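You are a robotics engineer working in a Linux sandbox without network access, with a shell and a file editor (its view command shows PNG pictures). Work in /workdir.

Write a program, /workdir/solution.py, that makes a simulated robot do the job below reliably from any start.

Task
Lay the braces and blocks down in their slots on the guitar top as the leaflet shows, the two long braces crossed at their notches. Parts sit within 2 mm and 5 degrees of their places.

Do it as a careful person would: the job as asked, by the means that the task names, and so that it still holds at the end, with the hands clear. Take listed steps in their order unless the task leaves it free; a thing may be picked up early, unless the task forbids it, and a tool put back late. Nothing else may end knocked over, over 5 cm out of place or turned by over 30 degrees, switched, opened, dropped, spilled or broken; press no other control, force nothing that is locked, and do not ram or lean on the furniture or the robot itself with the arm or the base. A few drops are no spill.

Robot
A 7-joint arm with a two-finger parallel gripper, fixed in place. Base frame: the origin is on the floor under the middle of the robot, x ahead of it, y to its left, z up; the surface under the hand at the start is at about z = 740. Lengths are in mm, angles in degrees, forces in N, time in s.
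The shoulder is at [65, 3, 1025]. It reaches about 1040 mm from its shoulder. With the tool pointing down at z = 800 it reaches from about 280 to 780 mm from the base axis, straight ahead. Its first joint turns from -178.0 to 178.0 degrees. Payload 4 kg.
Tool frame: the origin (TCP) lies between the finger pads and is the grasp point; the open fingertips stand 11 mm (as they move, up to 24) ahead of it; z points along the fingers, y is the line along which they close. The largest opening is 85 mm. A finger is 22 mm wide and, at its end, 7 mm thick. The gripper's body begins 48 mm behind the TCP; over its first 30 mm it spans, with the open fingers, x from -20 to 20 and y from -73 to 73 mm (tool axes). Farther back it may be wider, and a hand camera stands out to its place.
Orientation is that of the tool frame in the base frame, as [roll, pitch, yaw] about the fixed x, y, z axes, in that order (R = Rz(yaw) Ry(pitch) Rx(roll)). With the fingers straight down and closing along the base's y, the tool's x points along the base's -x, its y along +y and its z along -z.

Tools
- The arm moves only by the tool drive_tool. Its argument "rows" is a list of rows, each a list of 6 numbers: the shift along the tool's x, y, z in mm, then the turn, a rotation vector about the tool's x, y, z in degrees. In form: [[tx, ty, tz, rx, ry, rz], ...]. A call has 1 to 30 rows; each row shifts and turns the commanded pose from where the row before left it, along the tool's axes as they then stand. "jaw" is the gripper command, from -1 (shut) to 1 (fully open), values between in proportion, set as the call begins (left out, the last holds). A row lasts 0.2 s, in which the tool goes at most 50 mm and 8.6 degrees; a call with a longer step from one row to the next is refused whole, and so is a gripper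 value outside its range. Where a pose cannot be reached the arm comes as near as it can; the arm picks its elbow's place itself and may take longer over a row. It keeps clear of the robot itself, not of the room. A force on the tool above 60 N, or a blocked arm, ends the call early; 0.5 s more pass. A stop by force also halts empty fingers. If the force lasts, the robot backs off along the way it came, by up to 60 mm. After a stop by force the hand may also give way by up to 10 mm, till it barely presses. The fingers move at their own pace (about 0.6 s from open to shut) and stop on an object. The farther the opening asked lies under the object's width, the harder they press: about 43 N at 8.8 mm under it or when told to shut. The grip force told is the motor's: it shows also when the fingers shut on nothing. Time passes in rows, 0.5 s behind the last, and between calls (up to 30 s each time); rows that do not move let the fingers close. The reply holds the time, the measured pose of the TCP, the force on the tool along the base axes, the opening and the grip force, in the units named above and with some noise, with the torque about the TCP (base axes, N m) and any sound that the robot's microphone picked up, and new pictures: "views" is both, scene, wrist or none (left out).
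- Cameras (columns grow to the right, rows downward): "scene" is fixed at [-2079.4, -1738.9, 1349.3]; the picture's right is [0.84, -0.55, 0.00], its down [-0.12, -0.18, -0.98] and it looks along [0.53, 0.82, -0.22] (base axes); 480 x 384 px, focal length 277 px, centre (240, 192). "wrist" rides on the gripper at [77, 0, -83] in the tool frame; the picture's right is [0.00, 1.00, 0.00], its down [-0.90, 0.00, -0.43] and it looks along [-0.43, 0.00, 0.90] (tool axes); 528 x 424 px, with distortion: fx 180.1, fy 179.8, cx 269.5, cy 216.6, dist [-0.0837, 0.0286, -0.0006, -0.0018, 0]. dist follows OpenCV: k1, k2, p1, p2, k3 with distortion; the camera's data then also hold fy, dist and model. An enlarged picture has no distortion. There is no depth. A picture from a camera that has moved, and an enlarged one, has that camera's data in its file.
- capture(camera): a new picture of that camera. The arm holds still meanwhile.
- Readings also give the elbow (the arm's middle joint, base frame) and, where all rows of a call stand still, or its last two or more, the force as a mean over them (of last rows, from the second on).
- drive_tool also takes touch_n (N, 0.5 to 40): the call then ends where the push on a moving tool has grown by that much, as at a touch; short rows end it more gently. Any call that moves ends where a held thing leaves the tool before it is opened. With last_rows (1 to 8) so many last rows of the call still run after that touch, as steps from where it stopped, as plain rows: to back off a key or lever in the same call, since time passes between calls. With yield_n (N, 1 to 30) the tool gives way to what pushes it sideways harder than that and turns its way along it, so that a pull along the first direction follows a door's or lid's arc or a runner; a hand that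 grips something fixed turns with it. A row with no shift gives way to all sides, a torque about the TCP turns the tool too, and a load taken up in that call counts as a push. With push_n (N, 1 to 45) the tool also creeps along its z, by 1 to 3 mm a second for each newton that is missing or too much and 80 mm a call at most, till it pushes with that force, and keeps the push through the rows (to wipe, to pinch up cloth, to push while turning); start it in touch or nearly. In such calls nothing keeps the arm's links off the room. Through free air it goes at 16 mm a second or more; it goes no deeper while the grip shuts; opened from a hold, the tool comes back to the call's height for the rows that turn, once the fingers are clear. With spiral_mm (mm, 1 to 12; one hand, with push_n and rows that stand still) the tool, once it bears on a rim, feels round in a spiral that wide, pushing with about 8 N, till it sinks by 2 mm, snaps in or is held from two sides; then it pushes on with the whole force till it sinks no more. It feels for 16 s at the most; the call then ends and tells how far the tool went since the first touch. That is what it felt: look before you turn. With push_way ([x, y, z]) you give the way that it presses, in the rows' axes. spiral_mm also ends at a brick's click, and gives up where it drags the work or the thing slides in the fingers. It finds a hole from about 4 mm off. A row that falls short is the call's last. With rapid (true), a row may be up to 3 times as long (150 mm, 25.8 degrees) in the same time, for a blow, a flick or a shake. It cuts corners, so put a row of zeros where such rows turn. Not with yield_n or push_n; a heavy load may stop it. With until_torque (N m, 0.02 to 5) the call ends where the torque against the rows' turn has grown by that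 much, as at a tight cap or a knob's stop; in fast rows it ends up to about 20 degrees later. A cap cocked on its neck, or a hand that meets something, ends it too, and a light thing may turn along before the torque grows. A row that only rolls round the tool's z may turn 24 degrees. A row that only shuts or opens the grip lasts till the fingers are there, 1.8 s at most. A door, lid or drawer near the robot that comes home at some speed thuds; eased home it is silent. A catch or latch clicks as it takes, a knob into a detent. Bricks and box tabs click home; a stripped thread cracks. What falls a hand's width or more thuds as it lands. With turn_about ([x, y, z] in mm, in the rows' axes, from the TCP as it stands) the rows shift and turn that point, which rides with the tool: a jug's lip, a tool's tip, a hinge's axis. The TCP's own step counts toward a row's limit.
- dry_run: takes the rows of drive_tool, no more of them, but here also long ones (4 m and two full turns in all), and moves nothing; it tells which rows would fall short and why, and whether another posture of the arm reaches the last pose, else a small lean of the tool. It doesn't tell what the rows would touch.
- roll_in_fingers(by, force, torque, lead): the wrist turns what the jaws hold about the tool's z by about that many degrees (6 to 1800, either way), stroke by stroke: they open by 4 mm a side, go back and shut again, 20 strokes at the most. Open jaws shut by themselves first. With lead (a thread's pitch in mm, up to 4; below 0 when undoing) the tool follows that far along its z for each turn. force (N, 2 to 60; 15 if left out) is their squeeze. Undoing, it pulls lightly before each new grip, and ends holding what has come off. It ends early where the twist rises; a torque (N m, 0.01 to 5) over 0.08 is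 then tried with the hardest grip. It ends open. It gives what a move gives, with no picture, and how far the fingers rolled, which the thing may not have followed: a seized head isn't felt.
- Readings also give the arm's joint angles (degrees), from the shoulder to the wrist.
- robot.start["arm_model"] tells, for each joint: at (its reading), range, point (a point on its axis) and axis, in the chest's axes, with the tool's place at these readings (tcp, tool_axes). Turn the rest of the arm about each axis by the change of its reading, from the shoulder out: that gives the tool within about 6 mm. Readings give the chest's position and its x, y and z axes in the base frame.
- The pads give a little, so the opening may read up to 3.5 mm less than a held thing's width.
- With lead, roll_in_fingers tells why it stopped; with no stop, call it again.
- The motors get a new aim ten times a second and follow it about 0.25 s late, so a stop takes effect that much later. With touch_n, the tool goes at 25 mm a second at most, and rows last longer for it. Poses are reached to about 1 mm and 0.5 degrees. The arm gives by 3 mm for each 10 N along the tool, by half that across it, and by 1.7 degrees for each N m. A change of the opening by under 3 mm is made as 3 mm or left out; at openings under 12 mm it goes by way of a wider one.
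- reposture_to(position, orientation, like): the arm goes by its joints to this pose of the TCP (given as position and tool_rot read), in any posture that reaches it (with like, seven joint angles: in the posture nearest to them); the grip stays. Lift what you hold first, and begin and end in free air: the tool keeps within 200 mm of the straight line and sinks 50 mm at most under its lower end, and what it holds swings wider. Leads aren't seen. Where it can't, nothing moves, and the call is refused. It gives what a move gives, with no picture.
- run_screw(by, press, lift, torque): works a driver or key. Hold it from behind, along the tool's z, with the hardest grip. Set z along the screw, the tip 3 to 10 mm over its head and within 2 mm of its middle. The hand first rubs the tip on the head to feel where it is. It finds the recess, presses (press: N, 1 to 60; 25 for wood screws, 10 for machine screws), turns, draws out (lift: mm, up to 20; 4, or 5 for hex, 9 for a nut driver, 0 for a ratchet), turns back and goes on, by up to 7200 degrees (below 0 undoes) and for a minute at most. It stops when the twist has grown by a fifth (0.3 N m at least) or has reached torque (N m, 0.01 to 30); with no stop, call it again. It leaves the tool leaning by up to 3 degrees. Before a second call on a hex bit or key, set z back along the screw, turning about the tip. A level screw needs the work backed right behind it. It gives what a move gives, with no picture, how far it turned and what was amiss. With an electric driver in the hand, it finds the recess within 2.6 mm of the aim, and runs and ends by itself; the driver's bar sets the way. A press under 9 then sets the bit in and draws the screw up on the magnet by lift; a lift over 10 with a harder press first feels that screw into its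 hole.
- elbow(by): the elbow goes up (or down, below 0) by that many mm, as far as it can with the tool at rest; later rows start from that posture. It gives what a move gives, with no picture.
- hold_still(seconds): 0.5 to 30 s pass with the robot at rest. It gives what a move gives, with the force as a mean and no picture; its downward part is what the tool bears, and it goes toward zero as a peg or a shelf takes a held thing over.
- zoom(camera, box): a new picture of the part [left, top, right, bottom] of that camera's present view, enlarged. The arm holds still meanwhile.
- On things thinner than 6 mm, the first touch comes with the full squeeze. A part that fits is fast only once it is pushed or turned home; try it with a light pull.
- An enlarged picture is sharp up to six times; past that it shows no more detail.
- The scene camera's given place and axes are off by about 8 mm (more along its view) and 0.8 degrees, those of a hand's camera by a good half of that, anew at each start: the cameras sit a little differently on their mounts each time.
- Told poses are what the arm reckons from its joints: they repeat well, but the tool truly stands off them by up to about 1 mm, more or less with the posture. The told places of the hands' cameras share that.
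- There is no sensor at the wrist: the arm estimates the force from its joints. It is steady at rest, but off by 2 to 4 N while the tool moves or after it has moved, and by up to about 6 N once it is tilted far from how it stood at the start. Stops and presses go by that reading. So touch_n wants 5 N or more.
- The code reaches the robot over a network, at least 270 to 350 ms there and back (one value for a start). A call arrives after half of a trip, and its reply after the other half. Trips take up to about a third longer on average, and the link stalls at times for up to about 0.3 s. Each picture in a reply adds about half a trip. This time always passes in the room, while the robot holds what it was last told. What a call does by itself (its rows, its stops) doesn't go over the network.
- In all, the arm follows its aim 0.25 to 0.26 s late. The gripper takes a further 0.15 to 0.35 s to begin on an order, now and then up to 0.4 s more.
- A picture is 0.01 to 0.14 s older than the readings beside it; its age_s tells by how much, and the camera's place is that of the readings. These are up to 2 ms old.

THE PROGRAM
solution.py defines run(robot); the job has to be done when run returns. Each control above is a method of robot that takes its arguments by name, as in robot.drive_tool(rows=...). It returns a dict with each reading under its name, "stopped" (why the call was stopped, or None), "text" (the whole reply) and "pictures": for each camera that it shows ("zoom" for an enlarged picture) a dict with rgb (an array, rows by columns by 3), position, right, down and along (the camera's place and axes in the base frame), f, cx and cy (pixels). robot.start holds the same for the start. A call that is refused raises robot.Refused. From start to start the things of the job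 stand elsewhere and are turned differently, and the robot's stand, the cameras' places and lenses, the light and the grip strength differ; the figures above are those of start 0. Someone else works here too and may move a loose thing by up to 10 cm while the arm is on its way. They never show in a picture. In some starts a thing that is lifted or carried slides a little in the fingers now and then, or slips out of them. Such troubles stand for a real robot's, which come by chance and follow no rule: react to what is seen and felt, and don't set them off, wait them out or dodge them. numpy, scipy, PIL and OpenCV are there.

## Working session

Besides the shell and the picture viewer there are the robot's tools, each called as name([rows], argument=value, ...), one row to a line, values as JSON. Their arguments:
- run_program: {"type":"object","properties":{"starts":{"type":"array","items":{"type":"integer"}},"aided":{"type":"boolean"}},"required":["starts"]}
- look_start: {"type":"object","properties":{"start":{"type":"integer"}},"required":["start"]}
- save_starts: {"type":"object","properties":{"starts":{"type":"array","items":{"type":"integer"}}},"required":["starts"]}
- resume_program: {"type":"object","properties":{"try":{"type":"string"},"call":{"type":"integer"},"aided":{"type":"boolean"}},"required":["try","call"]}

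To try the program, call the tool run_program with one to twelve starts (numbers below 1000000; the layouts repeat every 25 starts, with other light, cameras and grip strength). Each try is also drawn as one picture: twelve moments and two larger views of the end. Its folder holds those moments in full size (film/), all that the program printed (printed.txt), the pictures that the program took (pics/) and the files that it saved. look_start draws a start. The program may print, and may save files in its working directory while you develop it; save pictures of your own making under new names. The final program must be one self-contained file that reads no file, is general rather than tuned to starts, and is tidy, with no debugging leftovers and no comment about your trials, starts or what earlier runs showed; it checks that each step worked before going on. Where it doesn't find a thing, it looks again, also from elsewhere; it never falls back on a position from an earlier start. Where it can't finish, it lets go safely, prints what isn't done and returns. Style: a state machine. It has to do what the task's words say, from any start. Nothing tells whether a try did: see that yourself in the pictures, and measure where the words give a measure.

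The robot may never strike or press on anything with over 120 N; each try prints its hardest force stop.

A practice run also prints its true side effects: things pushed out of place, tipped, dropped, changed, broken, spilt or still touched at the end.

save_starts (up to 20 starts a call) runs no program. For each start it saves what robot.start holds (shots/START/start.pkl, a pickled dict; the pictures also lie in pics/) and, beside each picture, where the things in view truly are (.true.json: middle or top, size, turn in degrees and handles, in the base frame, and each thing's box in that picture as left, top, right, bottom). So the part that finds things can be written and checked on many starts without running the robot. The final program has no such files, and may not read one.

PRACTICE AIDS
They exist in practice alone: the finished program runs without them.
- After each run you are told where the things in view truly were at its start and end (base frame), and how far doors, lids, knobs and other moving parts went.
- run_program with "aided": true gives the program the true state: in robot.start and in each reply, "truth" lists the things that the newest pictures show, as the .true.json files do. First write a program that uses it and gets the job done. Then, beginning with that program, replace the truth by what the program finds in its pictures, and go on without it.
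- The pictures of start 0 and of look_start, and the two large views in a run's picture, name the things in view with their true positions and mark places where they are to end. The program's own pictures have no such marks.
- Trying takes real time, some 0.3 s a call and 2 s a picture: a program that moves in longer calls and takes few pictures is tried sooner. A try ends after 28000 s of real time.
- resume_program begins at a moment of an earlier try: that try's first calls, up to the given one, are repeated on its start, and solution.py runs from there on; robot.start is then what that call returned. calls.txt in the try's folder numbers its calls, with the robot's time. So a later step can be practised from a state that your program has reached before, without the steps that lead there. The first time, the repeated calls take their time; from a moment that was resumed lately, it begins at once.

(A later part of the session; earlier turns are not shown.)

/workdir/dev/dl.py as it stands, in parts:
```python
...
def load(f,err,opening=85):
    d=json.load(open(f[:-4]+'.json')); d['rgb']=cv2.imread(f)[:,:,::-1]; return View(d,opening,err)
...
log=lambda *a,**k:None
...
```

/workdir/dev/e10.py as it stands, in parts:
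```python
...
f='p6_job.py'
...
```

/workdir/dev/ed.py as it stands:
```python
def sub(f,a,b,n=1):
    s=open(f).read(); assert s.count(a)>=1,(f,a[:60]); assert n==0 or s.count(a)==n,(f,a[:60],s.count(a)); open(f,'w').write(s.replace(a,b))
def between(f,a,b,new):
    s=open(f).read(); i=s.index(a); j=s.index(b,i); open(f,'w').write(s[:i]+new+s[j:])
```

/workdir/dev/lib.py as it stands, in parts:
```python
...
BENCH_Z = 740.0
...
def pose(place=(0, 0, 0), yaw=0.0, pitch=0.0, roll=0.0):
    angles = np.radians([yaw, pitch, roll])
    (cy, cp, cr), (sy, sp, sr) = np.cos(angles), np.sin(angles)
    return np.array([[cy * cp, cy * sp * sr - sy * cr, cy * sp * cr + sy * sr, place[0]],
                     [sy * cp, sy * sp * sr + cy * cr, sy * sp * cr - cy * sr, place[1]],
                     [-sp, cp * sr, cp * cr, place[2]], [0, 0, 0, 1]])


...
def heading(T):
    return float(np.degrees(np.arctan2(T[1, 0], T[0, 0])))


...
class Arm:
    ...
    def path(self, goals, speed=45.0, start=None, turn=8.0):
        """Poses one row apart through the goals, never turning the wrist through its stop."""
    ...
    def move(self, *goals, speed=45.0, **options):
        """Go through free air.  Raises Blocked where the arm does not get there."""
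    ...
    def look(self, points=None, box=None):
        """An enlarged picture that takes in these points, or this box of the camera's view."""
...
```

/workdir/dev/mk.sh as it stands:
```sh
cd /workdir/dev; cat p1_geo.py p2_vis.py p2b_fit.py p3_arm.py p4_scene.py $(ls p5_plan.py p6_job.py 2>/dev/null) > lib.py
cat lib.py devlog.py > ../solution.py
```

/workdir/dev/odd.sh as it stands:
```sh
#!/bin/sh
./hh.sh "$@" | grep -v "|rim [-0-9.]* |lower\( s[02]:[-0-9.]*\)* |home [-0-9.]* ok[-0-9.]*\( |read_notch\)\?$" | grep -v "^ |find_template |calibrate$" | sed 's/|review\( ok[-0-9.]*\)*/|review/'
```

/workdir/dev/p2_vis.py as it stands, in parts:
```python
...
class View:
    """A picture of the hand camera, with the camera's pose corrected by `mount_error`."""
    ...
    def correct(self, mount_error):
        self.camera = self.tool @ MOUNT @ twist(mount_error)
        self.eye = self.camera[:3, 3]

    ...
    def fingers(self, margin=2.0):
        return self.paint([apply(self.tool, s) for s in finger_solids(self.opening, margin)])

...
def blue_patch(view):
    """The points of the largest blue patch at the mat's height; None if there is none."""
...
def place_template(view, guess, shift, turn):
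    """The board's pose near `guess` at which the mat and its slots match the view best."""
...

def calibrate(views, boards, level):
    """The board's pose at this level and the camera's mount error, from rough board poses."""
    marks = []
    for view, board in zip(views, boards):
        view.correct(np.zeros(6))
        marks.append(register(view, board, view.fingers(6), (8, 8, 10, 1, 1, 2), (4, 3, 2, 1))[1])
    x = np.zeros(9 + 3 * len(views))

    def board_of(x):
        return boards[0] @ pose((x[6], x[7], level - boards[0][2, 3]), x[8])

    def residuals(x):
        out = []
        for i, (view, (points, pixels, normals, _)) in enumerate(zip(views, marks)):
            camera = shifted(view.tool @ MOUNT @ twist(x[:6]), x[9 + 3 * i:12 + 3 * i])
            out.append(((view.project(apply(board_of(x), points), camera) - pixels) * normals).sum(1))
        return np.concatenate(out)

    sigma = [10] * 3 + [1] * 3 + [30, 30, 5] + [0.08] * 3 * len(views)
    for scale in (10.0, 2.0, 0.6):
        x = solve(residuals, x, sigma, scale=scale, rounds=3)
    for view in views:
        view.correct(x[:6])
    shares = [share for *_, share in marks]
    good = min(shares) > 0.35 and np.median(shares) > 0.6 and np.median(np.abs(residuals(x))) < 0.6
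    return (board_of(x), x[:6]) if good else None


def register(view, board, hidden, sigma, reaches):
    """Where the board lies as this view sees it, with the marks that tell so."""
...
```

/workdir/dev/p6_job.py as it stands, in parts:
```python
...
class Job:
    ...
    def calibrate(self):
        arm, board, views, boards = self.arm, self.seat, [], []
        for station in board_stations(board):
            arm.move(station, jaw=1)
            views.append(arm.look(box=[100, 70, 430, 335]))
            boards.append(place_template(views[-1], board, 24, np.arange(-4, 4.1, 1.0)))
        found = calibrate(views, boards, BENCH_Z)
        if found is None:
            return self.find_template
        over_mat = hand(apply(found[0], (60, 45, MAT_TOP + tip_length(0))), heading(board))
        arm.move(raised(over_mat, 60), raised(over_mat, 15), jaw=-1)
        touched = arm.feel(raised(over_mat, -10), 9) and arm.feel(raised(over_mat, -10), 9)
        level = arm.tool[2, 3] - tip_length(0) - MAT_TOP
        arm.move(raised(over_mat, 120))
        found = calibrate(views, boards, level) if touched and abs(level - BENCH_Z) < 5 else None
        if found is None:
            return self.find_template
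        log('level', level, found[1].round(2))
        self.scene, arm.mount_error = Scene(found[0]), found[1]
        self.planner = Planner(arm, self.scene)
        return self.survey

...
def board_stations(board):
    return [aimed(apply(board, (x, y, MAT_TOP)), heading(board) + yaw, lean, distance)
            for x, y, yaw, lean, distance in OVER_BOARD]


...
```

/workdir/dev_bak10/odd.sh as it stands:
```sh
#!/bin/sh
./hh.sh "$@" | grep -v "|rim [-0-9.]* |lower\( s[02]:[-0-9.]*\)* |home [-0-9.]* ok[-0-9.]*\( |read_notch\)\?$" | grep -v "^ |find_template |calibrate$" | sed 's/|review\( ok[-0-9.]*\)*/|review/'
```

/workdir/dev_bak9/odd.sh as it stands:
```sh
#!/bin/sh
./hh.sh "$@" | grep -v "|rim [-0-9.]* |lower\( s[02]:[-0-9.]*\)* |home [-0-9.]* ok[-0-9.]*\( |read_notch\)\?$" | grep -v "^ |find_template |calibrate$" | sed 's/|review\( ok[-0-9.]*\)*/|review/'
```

```bash
cd /workdir/dev && cat > /tmp/e.py <<'E'
import sys; sys.path.insert(0,'/workdir/dev')
from ed import sub
sub('p2_vis.py','''def calibrate(views, boards, level):
    """The board's pose at this level and the camera's mount error, from rough board poses."""
    marks = []
    for view, board in zip(views, boards):
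        view.correct(np.zeros(6))
        marks.append(register(view, board, view.fingers(6), (8, 8, 10, 1, 1, 2), (4, 3, 2, 1))[1])
    x = np.zeros(9 + 3 * len(views))

    def board_of(x):
        return boards[0] @ pose((x[6], x[7], level - boards[0][2, 3]), x[8])
''','''def template_marks(views, guess):
    """The board's rough pose and the rims' marks in each view.  The camera is tried at places along its view."""
    attempts = []
    for ahead in (0, -12, 12, -24, 24):
        for view in views:
            view.correct(np.array([0, 0, ahead, 0, 0, 0], float))
        boards = [place_template(view, guess, 30, np.arange(-4, 4.1, 1.0)) for view in views]
        attempts.append((boards[0], [register(view, board, view.fingers(6), (8, 8, 10, 1, 1, 2), (4, 3, 2, 1))[1]
                                     for view, board in zip(views, boards)]))
        if min(share for *_, share in attempts[-1][1]) > 0.9:
            break
    return max(attempts, key=lambda attempt: sum(share for *_, share in attempt[1]))


def calibrate(views, board, marks, level):
    """The board's pose at this level and the camera's mount error, from the marks and a rough pose."""
    x = np.zeros(9 + 3 * len(views))

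    def board_of(x):
        return board @ pose((x[6], x[7], level - board[2, 3]), x[8])
''')
sub('p6_job.py','''        arm, board, views, boards = self.arm, self.seat, [], []
        for station in board_stations(board):
            arm.move(station, jaw=1)
            views.append(arm.look(box=[100, 70, 430, 335]))
            boards.append(place_template(views[-1], board, 24, np.arange(-4, 4.1, 1.0)))
        found = calibrate(views, boards, BENCH_Z)
''','''        arm, views = self.arm, []
        for station in board_stations(self.seat):
            arm.move(station, jaw=1)
            views.append(arm.look(box=[100, 70, 430, 335]))
        board, marks = template_marks(views, self.seat)
        found = calibrate(views, board, marks, BENCH_Z)
''')
sub('p6_job.py','''calibrate(views, boards, level) if''','''calibrate(views, board, marks, level) if''')
E
python3 /tmp/e.py; sh mk.sh; grep -n "view.correct\|def correct" p*.py; cat > t89.py <<'E'
from dl import *
import sys,time
def ld(f,d):
    j=json.load(open(f[:-4]+'.json')); j['rgb']=cv2.imread(f)[:,:,::-1]
    j['position']=np.array(j['position'])-d*np.array(j['along']); return View(j,85,np.zeros(6))
for run in ('065_start103','065_start100','065_start106'):
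  fs=sorted(glob.glob(f'../runs/{run}/pics/*_zoom.png'))
  base=float(open(f'../runs/{run}/log.txt').read().split('level')[1].split('[')[1].split()[2])
  for want in (-36,-30,-24,-18,base,18,24,30,36):
    d=want-base
    v=ld(fs[0],d); patch=blue_patch(v)
    guess=pose((*cv2.minAreaRect(patch)[0],BENCH_Z),heading(v.tool)+180)
    board=place_template(v,guess,60,np.arange(-180,180,4.0))
    views=[ld(f,d) for f in fs[1:6]]; t=time.time()
    b,m=template_marks(views,board)
    r=calibrate(views,b,m,BENCH_Z); print(run,want,[round(k[3],2) for k in m],r and r[1].round(2).tolist(),r and r[0][:2,3].round(1),round(time.time()-t,1))
E
python3 t89.py
```

```text
p2_vis.py:28:    def correct(self, mount_error):
p2_vis.py:216:            view.correct(np.array([0, 0, ahead, 0, 0, 0], float))
p2_vis.py:243:        view.correct(x[:6])
065_start103 -36 [1.0, 1.0, 0.97, 0.97, 1.0] [-3.07, -1.97, -36.58, -0.09, -0.03, 0.03] [368.3 342.1] 1.5
065_start103 -30 [1.0, 1.0, 0.98, 0.97, 1.0] [-3.06, -1.94, -30.57, -0.08, -0.03, 0.04] [368.3 342.2] 0.8
065_start103 -24 [1.0, 1.0, 0.98, 0.97, 1.0] [-3.06, -1.94, -24.57, -0.08, -0.03, 0.04] [368.3 342.2] 0.8
065_start103 -18 [1.0, 1.0, 0.98, 0.97, 1.0] [-3.06, -1.94, -18.57, -0.08, -0.03, 0.04] [368.3 342.2] 0.7
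065_start103 17.42 [1.0, 1.0, 0.97, 0.97, 1.0] [-2.99, -1.83, 16.87, -0.05, -0.04, 0.06] [368.3 342.2] 1.1
065_start103 18 [1.0, 1.0, 0.97, 0.97, 1.0] [-2.99, -1.83, 17.45, -0.05, -0.04, 0.06] [368.3 342.2] 1.1
065_start103 24 [1.0, 1.0, 0.97, 0.97, 1.0] [-2.99, -1.83, 23.45, -0.05, -0.04, 0.06] [368.3 342.2] 1.1
065_start103 30 [1.0, 1.0, 0.93, 0.9, 1.0] [-2.99, -1.86, 29.44, -0.06, -0.04, 0.07] [368.3 342.2] 1.2
065_start103 36 [0.21, 0.27, 0.25, 0.25, 0.2] None None 1.7
065_start100 -36 [1.0, 1.0, 0.99, 0.99, 1.0] [-2.82, -0.17, -36.42, -0.14, 0.4, 0.24] [ 413.1 -298. ] 1.4
065_start100 -30 [1.0, 1.0, 0.99, 0.99, 1.0] [-2.84, -0.15, -30.41, -0.14, 0.41, 0.24] [ 413.1 -298. ] 0.8
065_start100 -24 [1.0, 1.0, 0.99, 0.99, 1.0] [-2.84, -0.15, -24.41, -0.14, 0.41, 0.24] [ 413.1 -298. ] 0.7
065_start100 -18 [1.0, 1.0, 0.99, 0.97, 1.0] [-2.83, -0.11, -18.4, -0.13, 0.41, 0.24] [ 413. -298.] 0.4
065_start100 6.54 [1.0, 1.0, 0.99, 0.99, 1.0] [-2.85, -0.12, 6.13, -0.13, 0.41, 0.24] [ 413. -298.] 0.4
065_start100 18 [1.0, 1.0, 0.99, 0.99, 1.0] [-2.84, -0.12, 17.59, -0.13, 0.41, 0.24] [ 413. -298.] 0.5
065_start100 24 [1.0, 1.0, 0.91, 0.99, 1.0] [-2.81, -0.04, 23.61, -0.11, 0.4, 0.25] [ 413. -298.] 1.1
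065_start100 30 [1.0, 1.0, 0.82, 0.99, 1.0] [-2.82, 0.0, 29.62, -0.1, 0.4, 0.25] [ 413. -298.] 1.8
065_start100 36 [0.21, 0.27, 0.22, 0.26, 0.2] None None 1.7
065_start106 -36 [1.0, 1.0, 0.99, 0.99, 1.0] [0.85, 0.13, -36.54, 0.01, -0.25, -0.04] [298.  413.4] 1.4
065_start106 -30 [1.0, 1.0, 0.98, 0.99, 1.0] [0.87, 0.14, -30.54, 0.01, -0.26, -0.03] [298.  413.4] 0.7
065_start106 -24 [1.0, 1.0, 0.99, 0.99, 1.0] [0.87, 0.14, -24.54, 0.01, -0.26, -0.03] [298.  413.4] 0.7
065_start106 -18 [1.0, 1.0, 0.96, 0.99, 1.0] [0.9, 0.19, -18.53, 0.02, -0.26, -0.03] [298.  413.4] 0.4
065_start106 4.35 [1.0, 1.0, 0.96, 0.99, 1.0] [0.91, 0.19, 3.82, 0.02, -0.26, -0.03] [298.  413.4] 0.4
065_start106 18 [1.0, 1.0, 0.91, 0.99, 1.0] [0.87, 0.19, 17.46, 0.02, -0.25, -0.01] [298.  413.4] 0.4
065_start106 24 [1.0, 1.0, 0.87, 0.99, 1.0] [0.98, 0.29, 23.5, 0.05, -0.28, -0.02] [297.9 413.4] 1.8
065_start106 30 [1.0, 1.0, 0.78, 0.99, 1.0] [1.01, 0.33, 29.51, 0.06, -0.29, -0.02] [297.9 413.4] 1.7
065_start106 36 [1.0, 1.0, 0.78, 0.99, 1.0] [1.01, 0.33, 35.51, 0.06, -0.29, -0.02] [297.9 413.4] 1.8
```

run_program(starts=[111,112,113,114,115,116,117,118,119,120,121,122], aided=true)

```text
start 111: the program ran to its end; ended at 846 s after 466 calls; force stops 0; side effects: none; picture: runs/066_start111/film.png
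truly, at the start (base frame, mm): long lower brace middle [120.0, 618.0, 748.0], turned 43.0 degrees; long upper brace middle [509.0, 231.0, 748.0], turned 47.0 degrees; thick brace middle [160.0, 725.0, 749.0], turned 50.0 degrees; tone bar middle [291.0, 151.0, 747.0], turned -42.0 degrees; tone bar middle [494.0, 16.0, 747.0], turned -160.0 degrees; short brace middle [18.0, 626.0, 745.0], turned 69.0 degrees; short brace middle [625.0, 205.0, 745.0], turned 54.0 degrees; short brace middle [22.0, 675.0, 745.0], turned 44.0 degrees; short brace middle [549.0, 199.0, 745.0], turned 80.0 degrees; short brace middle [105.0, 752.0, 745.0], turned 23.0 degrees; flat strip middle [-22.0, 762.0, 744.0], turned -81.0 degrees; neck block middle [762.0, 236.0, 760.0], turned -43.0 degrees; tail block middle [558.0, 108.0, 760.0], turned 35.0 degrees; bridge plate middle [-42.0, 568.0, 752.0], turned 26.0 degrees; plate rest middle [-42.0, 568.0, 745.0], turned 26.0 degrees
truly, at the end (base frame, mm): long lower brace middle [310.0, 415.0, 763.0], turned -3.0 degrees; long upper brace middle [296.0, 401.0, 763.0], turned -87.0 degrees; thick brace middle [200.0, 512.0, 764.0], turned 45.0 degrees; tone bar middle [396.0, 310.0, 762.0], turned 21.0 degrees; tone bar middle [388.0, 349.0, 762.0], turned -159.0 degrees; short brace middle [188.0, 449.0, 760.0], turned 135.0 degrees; short brace middle [262.0, 523.0, 760.0], turned 135.0 degrees; short brace middle [261.0, 349.0, 760.0], turned 3.0 degrees; short brace middle [363.0, 449.0, 760.0], turned 87.0 degrees; short brace middle [266.0, 299.0, 760.0], turned 3.0 degrees; short brace middle [412.0, 445.0, 760.0], turned 87.0 degrees; flat strip middle [183.0, 529.0, 759.0], turned -135.0 degrees; neck block middle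 [163.0, 548.0, 775.0], turned 45.0 degrees; tail block middle [432.0, 280.0, 775.0], turned 45.0 degrees; bridge plate middle [342.0, 370.0, 757.0], turned 45.0 degrees; square cleat middle [369.0, 254.0, 758.0], turned 180.0 degrees
All braces and blocks lie in their slots.

start 112: the program ran to its end; ended at 943 s after 515 calls; force stops 0; side effects: none; picture: runs/066_start112/film.png
truly, at the start (base frame, mm): long lower brace middle [140.0, 636.0, 748.0], turned 47.0 degrees; long upper brace middle [513.0, 195.0, 748.0], turned 48.0 degrees; thick brace middle [108.0, 672.0, 749.0], turned 47.0 degrees; tone bar middle [744.0, 209.0, 747.0], turned 172.0 degrees; tone bar middle [652.0, 384.0, 747.0], turned 111.0 degrees; short brace middle [444.0, 51.0, 745.0], turned 43.0 degrees; short brace middle [440.0, 204.0, 745.0], turned 49.0 degrees; short brace middle [76.0, 710.0, 745.0], turned 41.0 degrees; short brace middle [591.0, 213.0, 745.0], turned 62.0 degrees; neck block middle [621.0, 100.0, 760.0], turned -119.0 degrees; tail block middle [626.0, 188.0, 760.0], turned -123.0 degrees; square cleat middle [487.0, -8.0, 743.0], turned -89.0 degrees
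truly, at the end (base frame, mm): long lower brace middle [311.0, 415.0, 763.0], turned -3.0 degrees; long upper brace middle [296.0, 401.0, 763.0], turned -87.0 degrees; thick brace middle [201.0, 512.0, 764.0], turned 45.0 degrees; tone bar middle [388.0, 349.0, 762.0], turned -159.0 degrees; tone bar middle [396.0, 309.0, 762.0], turned 21.0 degrees; short brace middle [262.0, 523.0, 760.0], turned 135.0 degrees; short brace middle [188.0, 449.0, 760.0], turned 135.0 degrees; short brace middle [362.0, 448.0, 760.0], turned 87.0 degrees; short brace middle [262.0, 348.0, 760.0], turned 3.0 degrees; short brace middle [413.0, 446.0, 760.0], turned -93.0 degrees; short brace middle [267.0, 299.0, 760.0], turned 3.0 degrees; flat strip middle [184.0, 528.0, 759.0], turned -135.0 degrees; neck block middle [163.0, 548.0, 775.0], turned -135.0 degrees; tail block middle [432.0, 280.0, 775.0], turned -135.0 degrees; bridge plate middle [342.0, 370.0, 757.0], turned 45.0 degrees; square cleat middle [370.0, 255.0, 758.0], turned -90.0 degrees
All braces and blocks lie in their slots.

start 113: the program ran to its end; ended at 847 s after 480 calls; force stops 0; side effects: none; picture: runs/066_start113/film.png
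truly, at the start (base frame, mm): long lower brace middle [203.0, 544.0, 748.0], turned 44.0 degrees; long upper brace middle [625.0, 236.0, 748.0], turned 49.0 degrees; thick brace middle [239.0, 653.0, 749.0], turned 37.0 degrees; tone bar middle [538.0, 66.0, 747.0], turned 49.0 degrees; tone bar middle [816.0, 353.0, 747.0], turned -93.0 degrees; short brace middle [654.0, 89.0, 745.0], turned 55.0 degrees; short brace middle [607.0, 149.0, 745.0], turned 49.0 degrees; short brace middle [174.0, 657.0, 745.0], turned 47.0 degrees; short brace middle [708.0, 249.0, 745.0], turned 15.0 degrees; short brace middle [356.0, 754.0, 745.0], turned 66.0 degrees; neck block middle [735.0, 14.0, 760.0], turned 36.0 degrees; tail block middle [762.0, 104.0, 760.0], turned 88.0 degrees; square cleat middle [490.0, 105.0, 743.0], turned -139.0 degrees
truly, at the end (base frame, mm): long lower brace middle [416.0, 380.0, 763.0], turned -3.0 degrees; long upper brace middle [402.0, 366.0, 763.0], turned -87.0 degrees; thick brace middle [306.0, 476.0, 764.0], turned 45.0 degrees; tone bar middle [493.0, 314.0, 762.0], turned 21.0 degrees; tone bar middle [502.0, 274.0, 762.0], turned -159.0 degrees; short brace middle [469.0, 414.0, 760.0], turned 87.0 degrees; short brace middle [372.0, 264.0, 760.0], turned 3.0 degrees; short brace middle [368.0, 314.0, 760.0], turned 3.0 degrees; short brace middle [368.0, 488.0, 760.0], turned 135.0 degrees; short brace middle [294.0, 414.0, 760.0], turned 135.0 degrees; short brace middle [518.0, 409.0, 760.0], turned 87.0 degrees; flat strip middle [289.0, 493.0, 759.0], turned 45.0 degrees; neck block middle [269.0, 513.0, 775.0], turned 45.0 degrees; tail block middle [537.0, 245.0, 775.0], turned 45.0 degrees; bridge plate middle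 [447.0, 335.0, 757.0], turned 45.0 degrees; square cleat middle [475.0, 220.0, 758.0], turned -180.0 degrees
All braces and blocks lie in their slots.

start 114: the program ran to its end; ended at 819 s after 466 calls; force stops 0; side effects: none; picture: runs/066_start114/film.png
truly, at the start (base frame, mm): long lower brace middle [451.0, 360.0, 748.0], turned 0.0 degrees; long upper brace middle [470.0, -195.0, 748.0], turned -2.0 degrees; thick brace middle [502.0, 389.0, 749.0], turned 0.0 degrees; tone bar middle [355.0, -392.0, 747.0], turned 65.0 degrees; tone bar middle [607.0, -416.0, 747.0], turned 16.0 degrees; short brace middle [389.0, -242.0, 745.0], turned 32.0 degrees; short brace middle [489.0, -250.0, 745.0], turned 11.0 degrees; short brace middle [554.0, -241.0, 745.0], turned 1.0 degrees; neck block middle [566.0, -307.0, 760.0], turned 9.0 degrees; tail block middle [490.0, -306.0, 760.0], turned 3.0 degrees; square cleat middle [423.0, -309.0, 743.0], turned -82.0 degrees; bracing leaflet middle [768.0, -17.0, 873.0], turned -93.0 degrees
truly, at the end (base frame, mm): long lower brace middle [463.0, 74.0, 763.0], turned -48.0 degrees; long upper brace middle [444.0, 74.0, 763.0], turned -132.0 degrees; thick brace middle [454.0, 220.0, 764.0], turned 0.0 degrees; tone bar middle [449.0, -61.0, 762.0], turned 156.0 degrees; tone bar middle [470.0, -27.0, 762.0], turned -24.0 degrees; short brace middle [349.0, 23.0, 760.0], turned -42.0 degrees; short brace middle [555.0, 23.0, 760.0], turned 42.0 degrees; short brace middle [505.0, 184.0, 760.0], turned 90.0 degrees; short brace middle [524.0, 61.0, 760.0], turned 42.0 degrees; short brace middle [401.0, 184.0, 760.0], turned 90.0 degrees; short brace middle [382.0, 61.0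, 760.0], turned -42.0 degrees; flat strip middle [453.0, 244.0, 759.0], turned 0.0 degrees; neck block middle [453.0, 272.0, 775.0], turned 0.0 degrees; tail block middle [453.0, -107.0, 775.0], turned 0.0 degrees; bridge plate middle [453.0, 20.0, 757.0], turned 0.0 degrees; square cleat middle [391.0, -81.0, 758.0], turned -135.0 degrees
All braces and blocks lie in their slots.

start 115: the program ran to its end; ended at 1679 s after 852 calls; force stops 0; side effects: none; picture: runs/066_start115/film.png
truly, at the start (base frame, mm): long lower brace middle [172.0, 582.0, 748.0], turned 47.0 degrees; long upper brace middle [509.0, 200.0, 748.0], turned 45.0 degrees; thick brace middle [159.0, 630.0, 749.0], turned 46.0 degrees; tone bar middle [654.0, 29.0, 747.0], turned 70.0 degrees; tone bar middle [623.0, 235.0, 747.0], turned -144.0 degrees; short brace middle [532.0, 45.0, 745.0], turned 54.0 degrees; short brace middle [639.0, 145.0, 745.0], turned 73.0 degrees; short brace middle [90.0, 694.0, 745.0], turned 25.0 degrees; short brace middle [672.0, 349.0, 745.0], turned 43.0 degrees; short brace middle [147.0, 691.0, 745.0], turned 39.0 degrees; neck block middle [720.0, 115.0, 760.0], turned 161.0 degrees; tail block middle [525.0, 151.0, 760.0], turned 34.0 degrees; square cleat middle [708.0, 244.0, 743.0], turned -17.0 degrees; bracing leaflet middle [518.0, 640.0, 873.0], turned -43.0 degrees
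truly, at the end (base frame, mm): long lower brace middle [346.0, 379.0, 763.0], turned -3.0 degrees; long upper brace middle [332.0, 365.0, 763.0], turned -87.0 degrees; thick brace middle [236.0, 476.0, 764.0], turned 45.0 degrees; tone bar middle [431.0, 274.0, 762.0], turned 21.0 degrees; tone bar middle [423.0, 314.0, 762.0], turned -159.0 degrees; short brace middle [298.0, 487.0, 760.0], turned 135.0 degrees; short brace middle [302.0, 263.0, 760.0], turned 3.0 degrees; short brace middle [297.0, 313.0, 760.0], turned 3.0 degrees; short brace middle [398.0, 414.0, 760.0], turned 87.0 degrees; short brace middle [223.0, 415.0, 760.0], turned 135.0 degrees; short brace middle [448.0, 410.0, 760.0], turned 87.0 degrees; flat strip middle [219.0, 493.0, 759.0], turned 45.0 degrees; neck block middle [198.0, 513.0, 775.0], turned -135.0 degrees; tail block middle [467.0, 244.0, 775.0], turned 45.0 degrees; bridge plate middle [377.0, 335.0, 757.0], turned 45.0 degrees; square cleat middle [405.0, 219.0, 758.0], turned 0.0 degrees
The short brace has slipped out of the fingers.
The short brace has slipped out of the fingers.
The short brace has slipped out of the fingers.
The short brace has slipped out of the fingers.
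The short brace has slipped out of the fingers.
All braces and blocks lie in their slots.

start 116: the program ran to its end; ended at 928 s after 508 calls; force stops 0; side effects: none; picture: runs/066_start116/film.png
truly, at the start (base frame, mm): long lower brace middle [166.0, 531.0, 748.0], turned 43.0 degrees; long upper brace middle [538.0, 121.0, 748.0], turned 45.0 degrees; tone bar middle [636.0, -32.0, 747.0], turned -140.0 degrees; tone bar middle [732.0, 78.0, 747.0], turned -162.0 degrees; short brace middle [498.0, 18.0, 745.0], turned 69.0 degrees; short brace middle [570.0, 41.0, 745.0], turned 39.0 degrees; short brace middle [638.0, 76.0, 745.0], turned 73.0 degrees; neck block middle [761.0, 299.0, 760.0], turned 179.0 degrees; tail block middle [607.0, 147.0, 760.0], turned 40.0 degrees; square cleat middle [618.0, 262.0, 743.0], turned -56.0 degrees
truly, at the end (base frame, mm): long lower brace middle [381.0, 344.0, 763.0], turned -3.0 degrees; long upper brace middle [367.0, 329.0, 763.0], turned -87.0 degrees; thick brace middle [271.0, 441.0, 764.0], turned 45.0 degrees; tone bar middle [467.0, 239.0, 762.0], turned -159.0 degrees; tone bar middle [459.0, 279.0, 762.0], turned -159.0 degrees; short brace middle [337.0, 228.0, 760.0], turned 3.0 degrees; short brace middle [333.0, 277.0, 760.0], turned 3.0 degrees; short brace middle [333.0, 452.0, 760.0], turned 134.0 degrees; short brace middle [259.0, 378.0, 760.0], turned 135.0 degrees; short brace middle [434.0, 379.0, 760.0], turned 87.0 degrees; short brace middle [483.0, 375.0, 760.0], turned 87.0 degrees; flat strip middle [254.0, 457.0, 759.0], turned -135.0 degrees; neck block middle [234.0, 476.0, 775.0], turned -135.0 degrees; tail block middle [502.0, 209.0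, 775.0], turned 45.0 degrees; bridge plate middle [412.0, 299.0, 757.0], turned 45.0 degrees; square cleat middle [440.0, 184.0, 758.0], turned 0.0 degrees
The tone bar has slipped out of the fingers.
All braces and blocks lie in their slots.

start 117: the program ran to its end; ended at 929 s after 505 calls; force stops 0; side effects: none; picture: runs/066_start117/film.png
truly, at the start (base frame, mm): long lower brace middle [435.0, 311.0, 748.0], turned 1.0 degrees; long upper brace middle [434.0, -237.0, 748.0], turned 0.0 degrees; thick brace middle [496.0, 355.0, 749.0], turned 0.0 degrees; tone bar middle [465.0, -285.0, 747.0], turned 178.0 degrees; tone bar middle [748.0, -314.0, 747.0], turned 32.0 degrees; short brace middle [427.0, 412.0, 745.0], turned -15.0 degrees; short brace middle [594.0, -281.0, 745.0], turned -22.0 degrees; short brace middle [509.0, 398.0, 745.0], turned 25.0 degrees; short brace middle [677.0, -216.0, 745.0], turned -6.0 degrees; short brace middle [605.0, 402.0, 745.0], turned 35.0 degrees; flat strip middle [528.0, 489.0, 744.0], turned 148.0 degrees; neck block middle [550.0, -380.0, 760.0], turned -164.0 degrees; tail block middle [458.0, -388.0, 760.0], turned -103.0 degrees; bridge plate middle [325.0, 385.0, 752.0], turned -11.0 degrees; plate rest middle [325.0, 385.0, 745.0], turned -11.0 degrees; bracing leaflet middle [792.0, 92.0, 873.0], turned -96.0 degrees
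truly, at the end (base frame, mm): long lower brace middle [463.0, 24.0, 763.0], turned -48.0 degrees; long upper brace middle [443.0, 23.0, 763.0], turned -132.0 degrees; thick brace middle [454.0, 170.0, 764.0], turned 0.0 degrees; tone bar middle [471.0, -77.0, 762.0], turned 156.0 degrees; tone bar middle [448.0, -111.0, 762.0], turned -24.0 degrees; short brace middle [350.0, -27.0, 760.0], turned -42.0 degrees; short brace middle [556.0, -27.0, 760.0], turned 42.0 degrees; short brace middle [505.0, 134.0, 760.0], turned 90.0 degrees; short brace middle [524.0, 11.0, 760.0], turned 42.0 degrees; short brace middle [381.0, 11.0, 760.0], turned -42.0 degrees; short brace middle [401.0, 134.0, 760.0], turned 90.0 degrees; flat strip middle [454.0, 194.0, 759.0], turned 180.0 degrees; neck block middle [453.0, 221.0, 775.0], turned -180.0 degrees; tail block middle [453.0, -157.0, 775.0], turned 0.0 degrees; bridge plate middle [453.0, -30.0, 757.0], turned 0.0 degrees; square cleat middle [391.0, -131.0, 758.0], turned -45.0 degrees
All braces and blocks lie in their slots.

start 118: the program ran to its end; ended at 908 s after 494 calls; force stops 0; side effects: none; picture: runs/066_start118/film.png
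truly, at the start (base frame, mm): long lower brace middle [435.0, 247.0, 748.0], turned 1.0 degrees; long upper brace middle [422.0, -293.0, 748.0], turned 12.0 degrees; thick brace middle [506.0, 284.0, 749.0], turned 0.0 degrees; tone bar middle [558.0, -417.0, 747.0], turned 12.0 degrees; tone bar middle [726.0, -248.0, 747.0], turned 143.0 degrees; short brace middle [364.0, -393.0, 745.0], turned 19.0 degrees; short brace middle [435.0, 366.0, 745.0], turned 20.0 degrees; short brace middle [438.0, -375.0, 745.0], turned -2.0 degrees; short brace middle [542.0, 363.0, 745.0], turned 10.0 degrees; short brace middle [649.0, -366.0, 745.0], turned -31.0 degrees; flat strip middle [617.0, 428.0, 744.0], turned -67.0 degrees; neck block middle [593.0, -530.0, 760.0], turned 45.0 degrees; tail block middle [409.0, -509.0, 760.0], turned 4.0 degrees; bridge plate middle [328.0, 325.0, 752.0], turned -6.0 degrees; square cleat middle [442.0, -416.0, 743.0], turned -72.0 degrees; plate rest middle [328.0, 325.0, 745.0], turned -6.0 degrees
truly, at the end (base frame, mm): long lower brace middle [463.0, -27.0, 763.0], turned -48.0 degrees; long upper brace middle [443.0, -26.0, 763.0], turned -132.0 degrees; thick brace middle [453.0, 120.0, 764.0], turned 0.0 degrees; tone bar middle [449.0, -161.0, 762.0], turned -24.0 degrees; tone bar middle [471.0, -127.0, 762.0], turned 156.0 degrees; short brace middle [349.0, -77.0, 760.0], turned -42.0 degrees; short brace middle [505.0, 84.0, 760.0], turned 90.0 degrees; short brace middle [524.0, -39.0, 760.0], turned 42.0 degrees; short brace middle [382.0, -39.0, 760.0], turned -42.0 degrees; short brace middle [401.0, 85.0, 760.0], turned 90.0 degrees; short brace middle [555.0, -77.0, 760.0], turned -138.0 degrees; flat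 strip middle [453.0, 144.0, 759.0], turned -180.0 degrees; neck block middle [453.0, 172.0, 775.0], turned -180.0 degrees; tail block middle [453.0, -207.0, 775.0], turned 0.0 degrees; bridge plate middle [452.0, -80.0, 757.0], turned 0.0 degrees; square cleat middle [391.0, -181.0, 758.0], turned -45.0 degrees
All braces and blocks lie in their slots.

start 119: the program ran to its end; ended at 1087 s after 594 calls; force stops 0; side effects: none; picture: runs/066_start119/film.png
truly, at the start (base frame, mm): long lower brace middle [202.0, 626.0, 748.0], turned 41.0 degrees; long upper brace middle [610.0, 239.0, 748.0], turned 54.0 degrees; tone bar middle [576.0, 27.0, 747.0], turned 69.0 degrees; tone bar middle [611.0, 454.0, 747.0], turned -50.0 degrees; short brace middle [557.0, 79.0, 745.0], turned 42.0 degrees; short brace middle [488.0, 187.0, 745.0], turned 40.0 degrees; short brace middle [671.0, 206.0, 745.0], turned 46.0 degrees; neck block middle [733.0, 192.0, 760.0], turned 139.0 degrees; tail block middle [644.0, 130.0, 760.0], turned 41.0 degrees; square cleat middle [714.0, 94.0, 743.0], turned 48.0 degrees
truly, at the end (base frame, mm): long lower brace middle [381.0, 416.0, 763.0], turned -3.0 degrees; long upper brace middle [367.0, 401.0, 763.0], turned -87.0 degrees; thick brace middle [271.0, 512.0, 764.0], turned 45.0 degrees; tone bar middle [458.0, 349.0, 762.0], turned 21.0 degrees; tone bar middle [467.0, 310.0, 762.0], turned 21.0 degrees; short brace middle [259.0, 450.0, 760.0], turned 135.0 degrees; short brace middle [332.0, 523.0, 760.0], turned 135.0 degrees; short brace middle [483.0, 444.0, 760.0], turned 87.0 degrees; short brace middle [332.0, 349.0, 760.0], turned 3.0 degrees; short brace middle [336.0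, 299.0, 760.0], turned 3.0 degrees; short brace middle [433.0, 449.0, 760.0], turned 87.0 degrees; flat strip middle [254.0, 528.0, 759.0], turned 45.0 degrees; neck block middle [234.0, 548.0, 775.0], turned -135.0 degrees; tail block middle [502.0, 280.0, 775.0], turned 45.0 degrees; bridge plate middle [412.0, 370.0, 757.0], turned 45.0 degrees; square cleat middle [440.0, 254.0, 758.0], turned 0.0 degrees
The flat strip has slipped out of the fingers.
All braces and blocks lie in their slots.

start 120: the program ran to its end; ended at 1228 s after 652 calls; force stops 0; side effects: none; picture: runs/066_start120/film.png
truly, at the start (base frame, mm): long lower brace middle [580.0, 390.0, 748.0], turned -4.0 degrees; long upper brace middle [523.0, -115.0, 748.0], turned -2.0 degrees; thick brace middle [641.0, 431.0, 749.0], turned -1.0 degrees; tone bar middle [829.0, -156.0, 747.0], turned -54.0 degrees; tone bar middle [515.0, -328.0, 747.0], turned -169.0 degrees; short brace middle [443.0, -177.0, 745.0], turned 18.0 degrees; short brace middle [584.0, -178.0, 745.0], turned 23.0 degrees; short brace middle [657.0, -230.0, 745.0], turned 21.0 degrees; short brace middle [682.0, 475.0, 745.0], turned -26.0 degrees; neck block middle [627.0, -380.0, 760.0], turned 29.0 degrees; tail block middle [590.0, -258.0, 760.0], turned -40.0 degrees; square cleat middle [499.0, -251.0, 743.0], turned -120.0 degrees
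truly, at the end (base frame, mm): long lower brace middle [563.0, 124.0, 763.0], turned -48.0 degrees; long upper brace middle [543.0, 124.0, 763.0], turned -132.0 degrees; thick brace middle [554.0, 270.0, 764.0], turned 0.0 degrees; tone bar middle [549.0, -11.0, 762.0], turned -24.0 degrees; tone bar middle [571.0, 23.0, 762.0], turned 156.0 degrees; short brace middle [625.0, 111.0, 760.0], turned 42.0 degrees; short brace middle [450.0, 73.0, 760.0], turned -42.0 degrees; short brace middle [482.0, 112.0, 760.0], turned -42.0 degrees; short brace middle [501.0, 235.0, 760.0], turned 90.0 degrees; short brace middle [605.0, 234.0, 760.0], turned 90.0 degrees; short brace middle [657.0, 73.0, 760.0], turned 42.0 degrees; flat strip middle [553.0, 294.0, 759.0], turned 0.0 degrees; neck block middle [554.0, 322.0, 775.0], turned 0.0 degrees; tail block middle [553.0, -57.0, 775.0], turned 0.0 degrees; bridge plate middle [553.0, 70.0, 757.0], turned 0.0 degrees; square cleat middle [490.0, -31.0, 758.0], turned -135.0 degrees
All braces and blocks lie in their slots.

start 121: the program ran to its end; ended at 1356 s after 710 calls; force stops 0; side effects: none; picture: runs/066_start121/film.png
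truly, at the start (base frame, mm): long lower brace middle [530.0, 337.0, 748.0], turned -2.0 degrees; long upper brace middle [496.0, -168.0, 748.0], turned -1.0 degrees; thick brace middle [548.0, 373.0, 749.0], turned 3.0 degrees; tone bar middle [370.0, -273.0, 747.0], turned -112.0 degrees; tone bar middle [674.0, -386.0, 747.0], turned 136.0 degrees; short brace middle [454.0, -215.0, 745.0], turned 22.0 degrees; short brace middle [442.0, -263.0, 745.0], turned -34.0 degrees; short brace middle [644.0, -209.0, 745.0], turned 3.0 degrees; short brace middle [733.0, 394.0, 745.0], turned -16.0 degrees; neck block middle [710.0, -285.0, 760.0], turned 18.0 degrees; tail block middle [602.0, -307.0, 760.0], turned -172.0 degrees; square cleat middle [475.0, -306.0, 743.0], turned -51.0 degrees
truly, at the end (base frame, mm): long lower brace middle [513.0, 73.0, 763.0], turned -48.0 degrees; long upper brace middle [493.0, 74.0, 763.0], turned -132.0 degrees; thick brace middle [503.0, 220.0, 764.0], turned 0.0 degrees; tone bar middle [521.0, -27.0, 762.0], turned -24.0 degrees; tone bar middle [498.0, -61.0, 762.0], turned 156.0 degrees; short brace middle [574.0, 61.0, 760.0], turned 41.0 degrees; short brace middle [399.0, 23.0, 760.0], turned -42.0 degrees; short brace middle [452.0, 186.0, 760.0], turned 90.0 degrees; short brace middle [431.0, 61.0, 760.0], turned -42.0 degrees; short brace middle [556.0, 186.0, 760.0], turned 90.0 degrees; short brace middle [606.0, 24.0, 760.0], turned 42.0 degrees; flat strip middle [503.0, 244.0, 759.0], turned 0.0 degrees; neck block middle [503.0, 272.0, 775.0], turned 0.0 degrees; tail block middle [503.0, -108.0, 775.0], turned 180.0 degrees; bridge plate middle [503.0, 20.0, 757.0], turned 0.0 degrees; square cleat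 middle [441.0, -82.0, 758.0], turned -45.0 degrees
The tone bar has slipped out of the fingers.
All braces and blocks lie in their slots.

start 122: the program ran to its end; ended at 871 s after 491 calls; force stops 0; side effects: none; picture: runs/066_start122/film.png
truly, at the start (base frame, mm): long lower brace middle [556.0, 287.0, 748.0], turned 0.0 degrees; long upper brace middle [477.0, -245.0, 748.0], turned -7.0 degrees; thick brace middle [578.0, 346.0, 749.0], turned -3.0 degrees; tone bar middle [372.0, -195.0, 747.0], turned -2.0 degrees; short brace middle [422.0, -301.0, 745.0], turned 10.0 degrees; short brace middle [395.0, 419.0, 745.0], turned -20.0 degrees; short brace middle [466.0, -341.0, 745.0], turned -8.0 degrees; short brace middle [496.0, 393.0, 745.0], turned 24.0 degrees; short brace middle [684.0, -341.0, 745.0], turned -14.0 degrees; short brace middle [636.0, 415.0, 745.0], turned 35.0 degrees; flat strip middle [536.0, 461.0, 744.0], turned 25.0 degrees; neck block middle [751.0, -399.0, 760.0], turned -147.0 degrees; tail block middle [512.0, -446.0, 760.0], turned -67.0 degrees; bridge plate middle [383.0, 340.0, 752.0], turned 5.0 degrees; square cleat middle [636.0, -366.0, 743.0], turned -2.0 degrees; plate rest middle [383.0, 340.0, 745.0], turned 5.0 degrees
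truly, at the end (base frame, mm): long lower brace middle [513.0, 24.0, 763.0], turned -48.0 degrees; long upper brace middle [493.0, 24.0, 763.0], turned -132.0 degrees; thick brace middle [503.0, 170.0, 764.0], turned 0.0 degrees; tone bar middle [499.0, -111.0, 762.0], turned -24.0 degrees; tone bar middle [521.0, -77.0, 762.0], turned -24.0 degrees; short brace middle [400.0, -27.0, 760.0], turned -42.0 degrees; short brace middle [607.0, -27.0, 760.0], turned 42.0 degrees; short brace middle [575.0, 11.0, 760.0], turned 42.0 degrees; short brace middle [432.0, 11.0, 760.0], turned -42.0 degrees; short brace middle [555.0, 134.0, 760.0], turned 90.0 degrees; short brace middle [451.0, 134.0, 760.0], turned 91.0 degrees; flat strip middle [503.0, 194.0, 759.0], turned 0.0 degrees; neck block middle [504.0, 222.0, 775.0], turned 180.0 degrees; tail block middle [503.0, -157.0, 775.0], turned 0.0 degrees; bridge plate middle [503.0, -30.0, 757.0], turned 0.0 degrees; square cleat middle [441.0, -131.0, 758.0], turned -45.0 degrees
All braces and blocks lie in their slots.
```

```bash
cd /workdir/dev; grep -n "SLOT_PLAY\|SLOT_DEPTH\|SLOT_FLOOR" p1_geo.py; sed -n '/^SLOTS/,/^$/p' p1_geo.py; ./odd.sh 066_start121 | cut -c1-300 | head -30; grep "check \[" ../runs/066_start121/log.txt | tail -18 | cut -c1-120; ls ../runs/066_start121 | grep -v pkl
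```

```text
31:MAT_TOP, SLOT_DEPTH, SLOT_PLAY = 18.7, 3.7, 0.8
32:SLOT_FLOOR = MAT_TOP - SLOT_DEPTH
SLOTS = [
    ("flat strip", 0.0, 162.0, 0), ("square cleat", -62.1, -162.8, 45), (PLATE, 0.0, -61.6, 0),
    ("short brace", -52.0, 103.3, 90), ("short brace", 52.0, 103.3, 90),
    ("short brace", -71.0, -20.6, -42), ("short brace", 71.0, -20.6, 42),
    ("short brace", -103.1, -58.6, -42), ("short brace", 103.1, -58.6, 42),
    ("thick brace", 0.0, 138.1, 0), ("tone bar", 18.0, -108.7, -24), ("tone bar", -4.0, -142.7, -24),
    (LOWER, 10.1, -7.9, 132), (UPPER, -10.1, -7.9, 48),
    ("tail block", 0.0, -188.7, 0), ("neck block", 0.0, 189.7, 0),
]

43 level 739.0465664735156 [-0.65 -0.16 -7.14 0.55 -0.16 -0.06] |survey
66 found 16 [] #1
66 SLOT 0 flat strip cost 4.1 [28, 16, 10, 0] move [-0. 10. 0] look 1.0 #2 grip 15.9 |set_down -0.1
195 SLOT 2 bridge plate cost 2.8 [34, 22, 0, 0] lay [0. -0. 0] look 0.96 #11 grip 21.8 |lower 3.3 |home 0.2 ok-0.3
386 SLOT 6 short brace cost 0.3 [19, 7, 0, 0] lay [0. 0. -0] look 0.97 #27 grip 0.0
408 examined [short brace, [0, 0, 1], [-23, -76, -0]] #28
592 SLOT 10 tone bar cost 0.4 [20, 8, 6, 0] lay [180. 6. 0] look 1.0 #45 grip 8.1
608 TROUBLE stopped in row 5: the held thing left the tool |survey
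641 found 6 [tone b -0.00] #47
651 examined [tone bar, [0, 1, -0], [1, 1, -0]] #48
651 SLOT 10 tone bar cost 0.5 [20, 8, 0, 0] lay [180. -0. -0] look 1.0 #49 grip 8.1 |rim -0.4 |lower s0:1.5 s0:0.4 |home 0.3 ok0.8 |stand_up look 1.0 #53 grip 9.2 |set_down 0.1 |stand_up look 1.0 #54 grip 12.9 |set_down -0.1
759 examined [tone bar, [0, -1, -0], [-1, -1, -0]] #55 |stand_up |push look 1.0 #56 0.1 round #57 strays [tone , 9194, 0.97, tone , 91
798 clear tone bar [118. 219. 12. -2. 0. 0] [20. 8. 0. 0] look 1.0 #58 |feel_ground grip 8.1 |set_down 0.1
831 examined [tone bar, [0, 0, 1], [0, -2, -0]] #59 |review check [0.7 0.62 0.32] 1.0 wrong 0 55 slot 4 end 2.6 5 ok0.5 ok0.3 ok1.1 ok0.3 ok0.4 ok1.9 ok-0.5
910 notch [0.02 0.02 0.63 0.01] #66 |read_notch
916 notch [0.84 0. 0.01 0.01] #67
960 SLOT 13 long upper brace cost 2.6 [21, 9, 0, 0] lay [-180. 0. -0] look 1.0 #72 grip 8.9 |cross p8.6 p8.1 p8.0 p8.0 p7.8 p8.1 p8.0 p11.4 p8.6 p11.5 p8.0 |lift_off |set_down 2.6
1057 examined [long lower brace, [0, 0, 1], [-4, 0, 0]] #75 round #76 strays [long , 9336, 0.94, long , 94
1073 clear long lower brace [8. -11. 28. 50. 117. 83] [30. 18. 0. 0] look 1.0 #77 |feel_ground grip 10.4 round #78 strays [long , 4576, 0.94, long , 45
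1112 clear long lower brace [10. -8. 16. -1. -1. 132] [21. 9. -10. 0] |home 0.2 ok0.6 |review check [1.44 0.19 0.32] 1.0 wrong 1 57 slot 4 end 4.0 5 ok0.6 ok0.3 ok0.1 ok0.3 ok0.8 ok2.1 ok0.6 ok0.4 ok-0.4 |read_notch
1174 notch [0. 0. 0.49 0.03] #82
1174 SLOT 13 long upper brace cost 2.0 [21, 9, 0, 0] lay [0. -0. 0] look 1.0 #83 grip 9.2 |cross p4.9 |lower s0:1.5 s0:-0.4 |home 0.5 ok1.7
1272 SLOT 15 neck block cost 0.2 [40, 28, 0, 0] lay [0. 0. -0] look 0.99 #91 grip 28.1 |rim -0.2 |lower s0:0.9 s0:0.4 |home -0.1 ok-1.1 |review check [2.46 0.37 0.3 ] 1.0 wrong 0 62 slot 4 end 6.2 5 ok0.2 ok0.3 ok0.3 ok0.4 ok0.8 chec
1319.5    check [-0.71  0.95  2.07] 0.95 wrong 264 14675 slot 15 end -1.1 2 
1342.4    check [ 0.14  0.03 -0.47] 1.0 wrong 0 465 slot 0 end 0.4 5 
1342.4    check [-0.27 -0.04  0.04] 0.98 wrong 52 645 slot 1 end -0.3 5 
1342.4    check [-0.24 -0.15  0.  ] 1.0 wrong 203 3113 slot 2 end -0.1 5 
1342.4    check [-0.29  0.14  0.07] 0.98 wrong 0 95 slot 3 end -0.7 5 
1342.4    check [2.46 0.37 0.3 ] 1.0 wrong 0 62 slot 4 end 6.2 5 
1342.4    check [-0.82 -0.1   0.23] 1.0 wrong 26 141 slot 5 end 0.2 5 
1342.4    check [ 0.36  0.25 -0.48] 1.0 wrong 21 167 slot 6 end 0.3 5 
1342.4    check [0.8  0.63 0.09] 1.0 wrong 0 72 slot 7 end 0.3 5 
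1342.4    check [-0.43 -0.57 -0.2 ] 1.0 wrong 85 210 slot 8 end 0.4 5 
1342.4    check [ 0.08 -0.09 -0.23] 1.0 wrong 5 1081 slot 9 end 0.8 5 
1342.4    check [ 0.41 -0.28  0.03] 1.0 wrong 0 304 slot 10 end 2.7 5 
1342.4    check [-0.34 -0.09  0.19] 1.0 wrong 0 396 slot 11 end 1.0 5 
1342.4    check [-0.24  0.08 -0.07] 0.99 wrong 1 1331 slot 12 end 0.4 5 
1342.4    check [ 0.66  0.13 -0.16] 0.99 wrong 18 1257 slot 13 end 1.7 5 
1342.4    check [ 0.13 -0.73 -0.94] 1.0 wrong 127 2722 slot 14 end -0.2 5 
1342.4    check [-0.22  0.36  0.17] 1.0 wrong 3 3900 slot 15 end -0.3 5 
1352.0    check [ 0.34 -0.12  0.02] 1.0 wrong 746 1882 slot 4 end -1.3 2 
calls.txt
film
film.png
log.txt
pics
printed.txt
solution.py
```

```bash
cd /workdir && python3 -c "
import json
d=json.load(open('shots/21/pics/000_wrist.true.json'))
print(d.keys())
for t in d['things']: print({k:v for k,v in t.items() if k!='box'})
" | cut -c1-200 | tail -12; cat start0/pics/000_wrist.json | head -c 600
```

```text
{'name': 'tone bar', 'centre': [674.0, -386.0, 747.0], 'size': [125.0, 8.0, 13.0], 'yaw': 136.0, 'tilt': 0, 'foot_top_z': [740.0, 753.0]}
{'name': 'short brace', 'centre': [454.0, -215.0, 745.0], 'size': [46.0, 7.0, 11.0], 'yaw': 22.0, 'tilt': 0, 'foot_top_z': [740.0, 751.0]}
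{'name': 'short brace', 'centre': [342.0, 368.0, 745.0], 'size': [46.0, 7.0, 11.0], 'yaw': -27.0, 'tilt': 0, 'foot_top_z': [740.0, 751.0]}
{'name': 'short brace', 'centre': [442.0, -263.0, 745.0], 'size': [46.0, 7.0, 11.0], 'yaw': -34.0, 'tilt': 0, 'foot_top_z': [740.0, 751.0]}
{'name': 'short brace', 'centre': [567.0, 456.0, 745.0], 'size': [46.0, 7.0, 11.0], 'yaw': 4.0, 'tilt': 0, 'foot_top_z': [740.0, 751.0]}
{'name': 'short brace', 'centre': [644.0, -209.0, 745.0], 'size': [46.0, 7.0, 11.0], 'yaw': 3.0, 'tilt': 0, 'foot_top_z': [740.0, 751.0]}
{'name': 'flat strip', 'centre': [621.0, 575.0, 744.0], 'size': [130.0, 16.0, 8.0], 'yaw': 13.0, 'tilt': 0, 'foot_top_z': [740.0, 748.0]}
{'name': 'neck block', 'centre': [710.0, -285.0, 760.0], 'size': [55.0, 28.0, 40.0], 'yaw': 18.0, 'tilt': 0, 'foot_top_z': [740.0, 780.0]}
{'name': 'tail block', 'centre': [602.0, -307.0, 760.0], 'size': [62.0, 15.0, 40.0], 'yaw': -172.0, 'tilt': 0, 'foot_top_z': [740.0, 780.0]}
{'name': 'bridge plate', 'centre': [367.0, 423.0, 752.0], 'size': [74.0, 22.0, 4.0], 'yaw': 26.0, 'tilt': 0, 'foot_top_z': [750.0, 754.0]}
{'name': 'square cleat', 'centre': [475.0, -306.0, 743.0], 'size': [17.0, 17.0, 7.0], 'yaw': -51.0, 'tilt': 0, 'foot_top_z': [740.0, 747.0]}
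{'name': 'plate rest', 'centre': [367.0, 423.0, 745.0], 'size': [55.0, 34.0, 10.0], 'yaw': 26.0, 'tilt': 0, 'foot_top_z': [740.0, 750.0]}
{"position": [382.7, -34.7, 1159.6], "right": [0.0031, 1.0, -0.0001], "down": [0.9014, -0.0028, 0.4331], "along": [0.4331, -0.0014, -0.9014], "f": 180.1, "cx": 269.5, "cy": 216.6, "fy": 179.8, "dist": [-0.0837, 0.0286, -0.0006, -0.0018, 0], "model": "radial", "age_s": 0.074}
```

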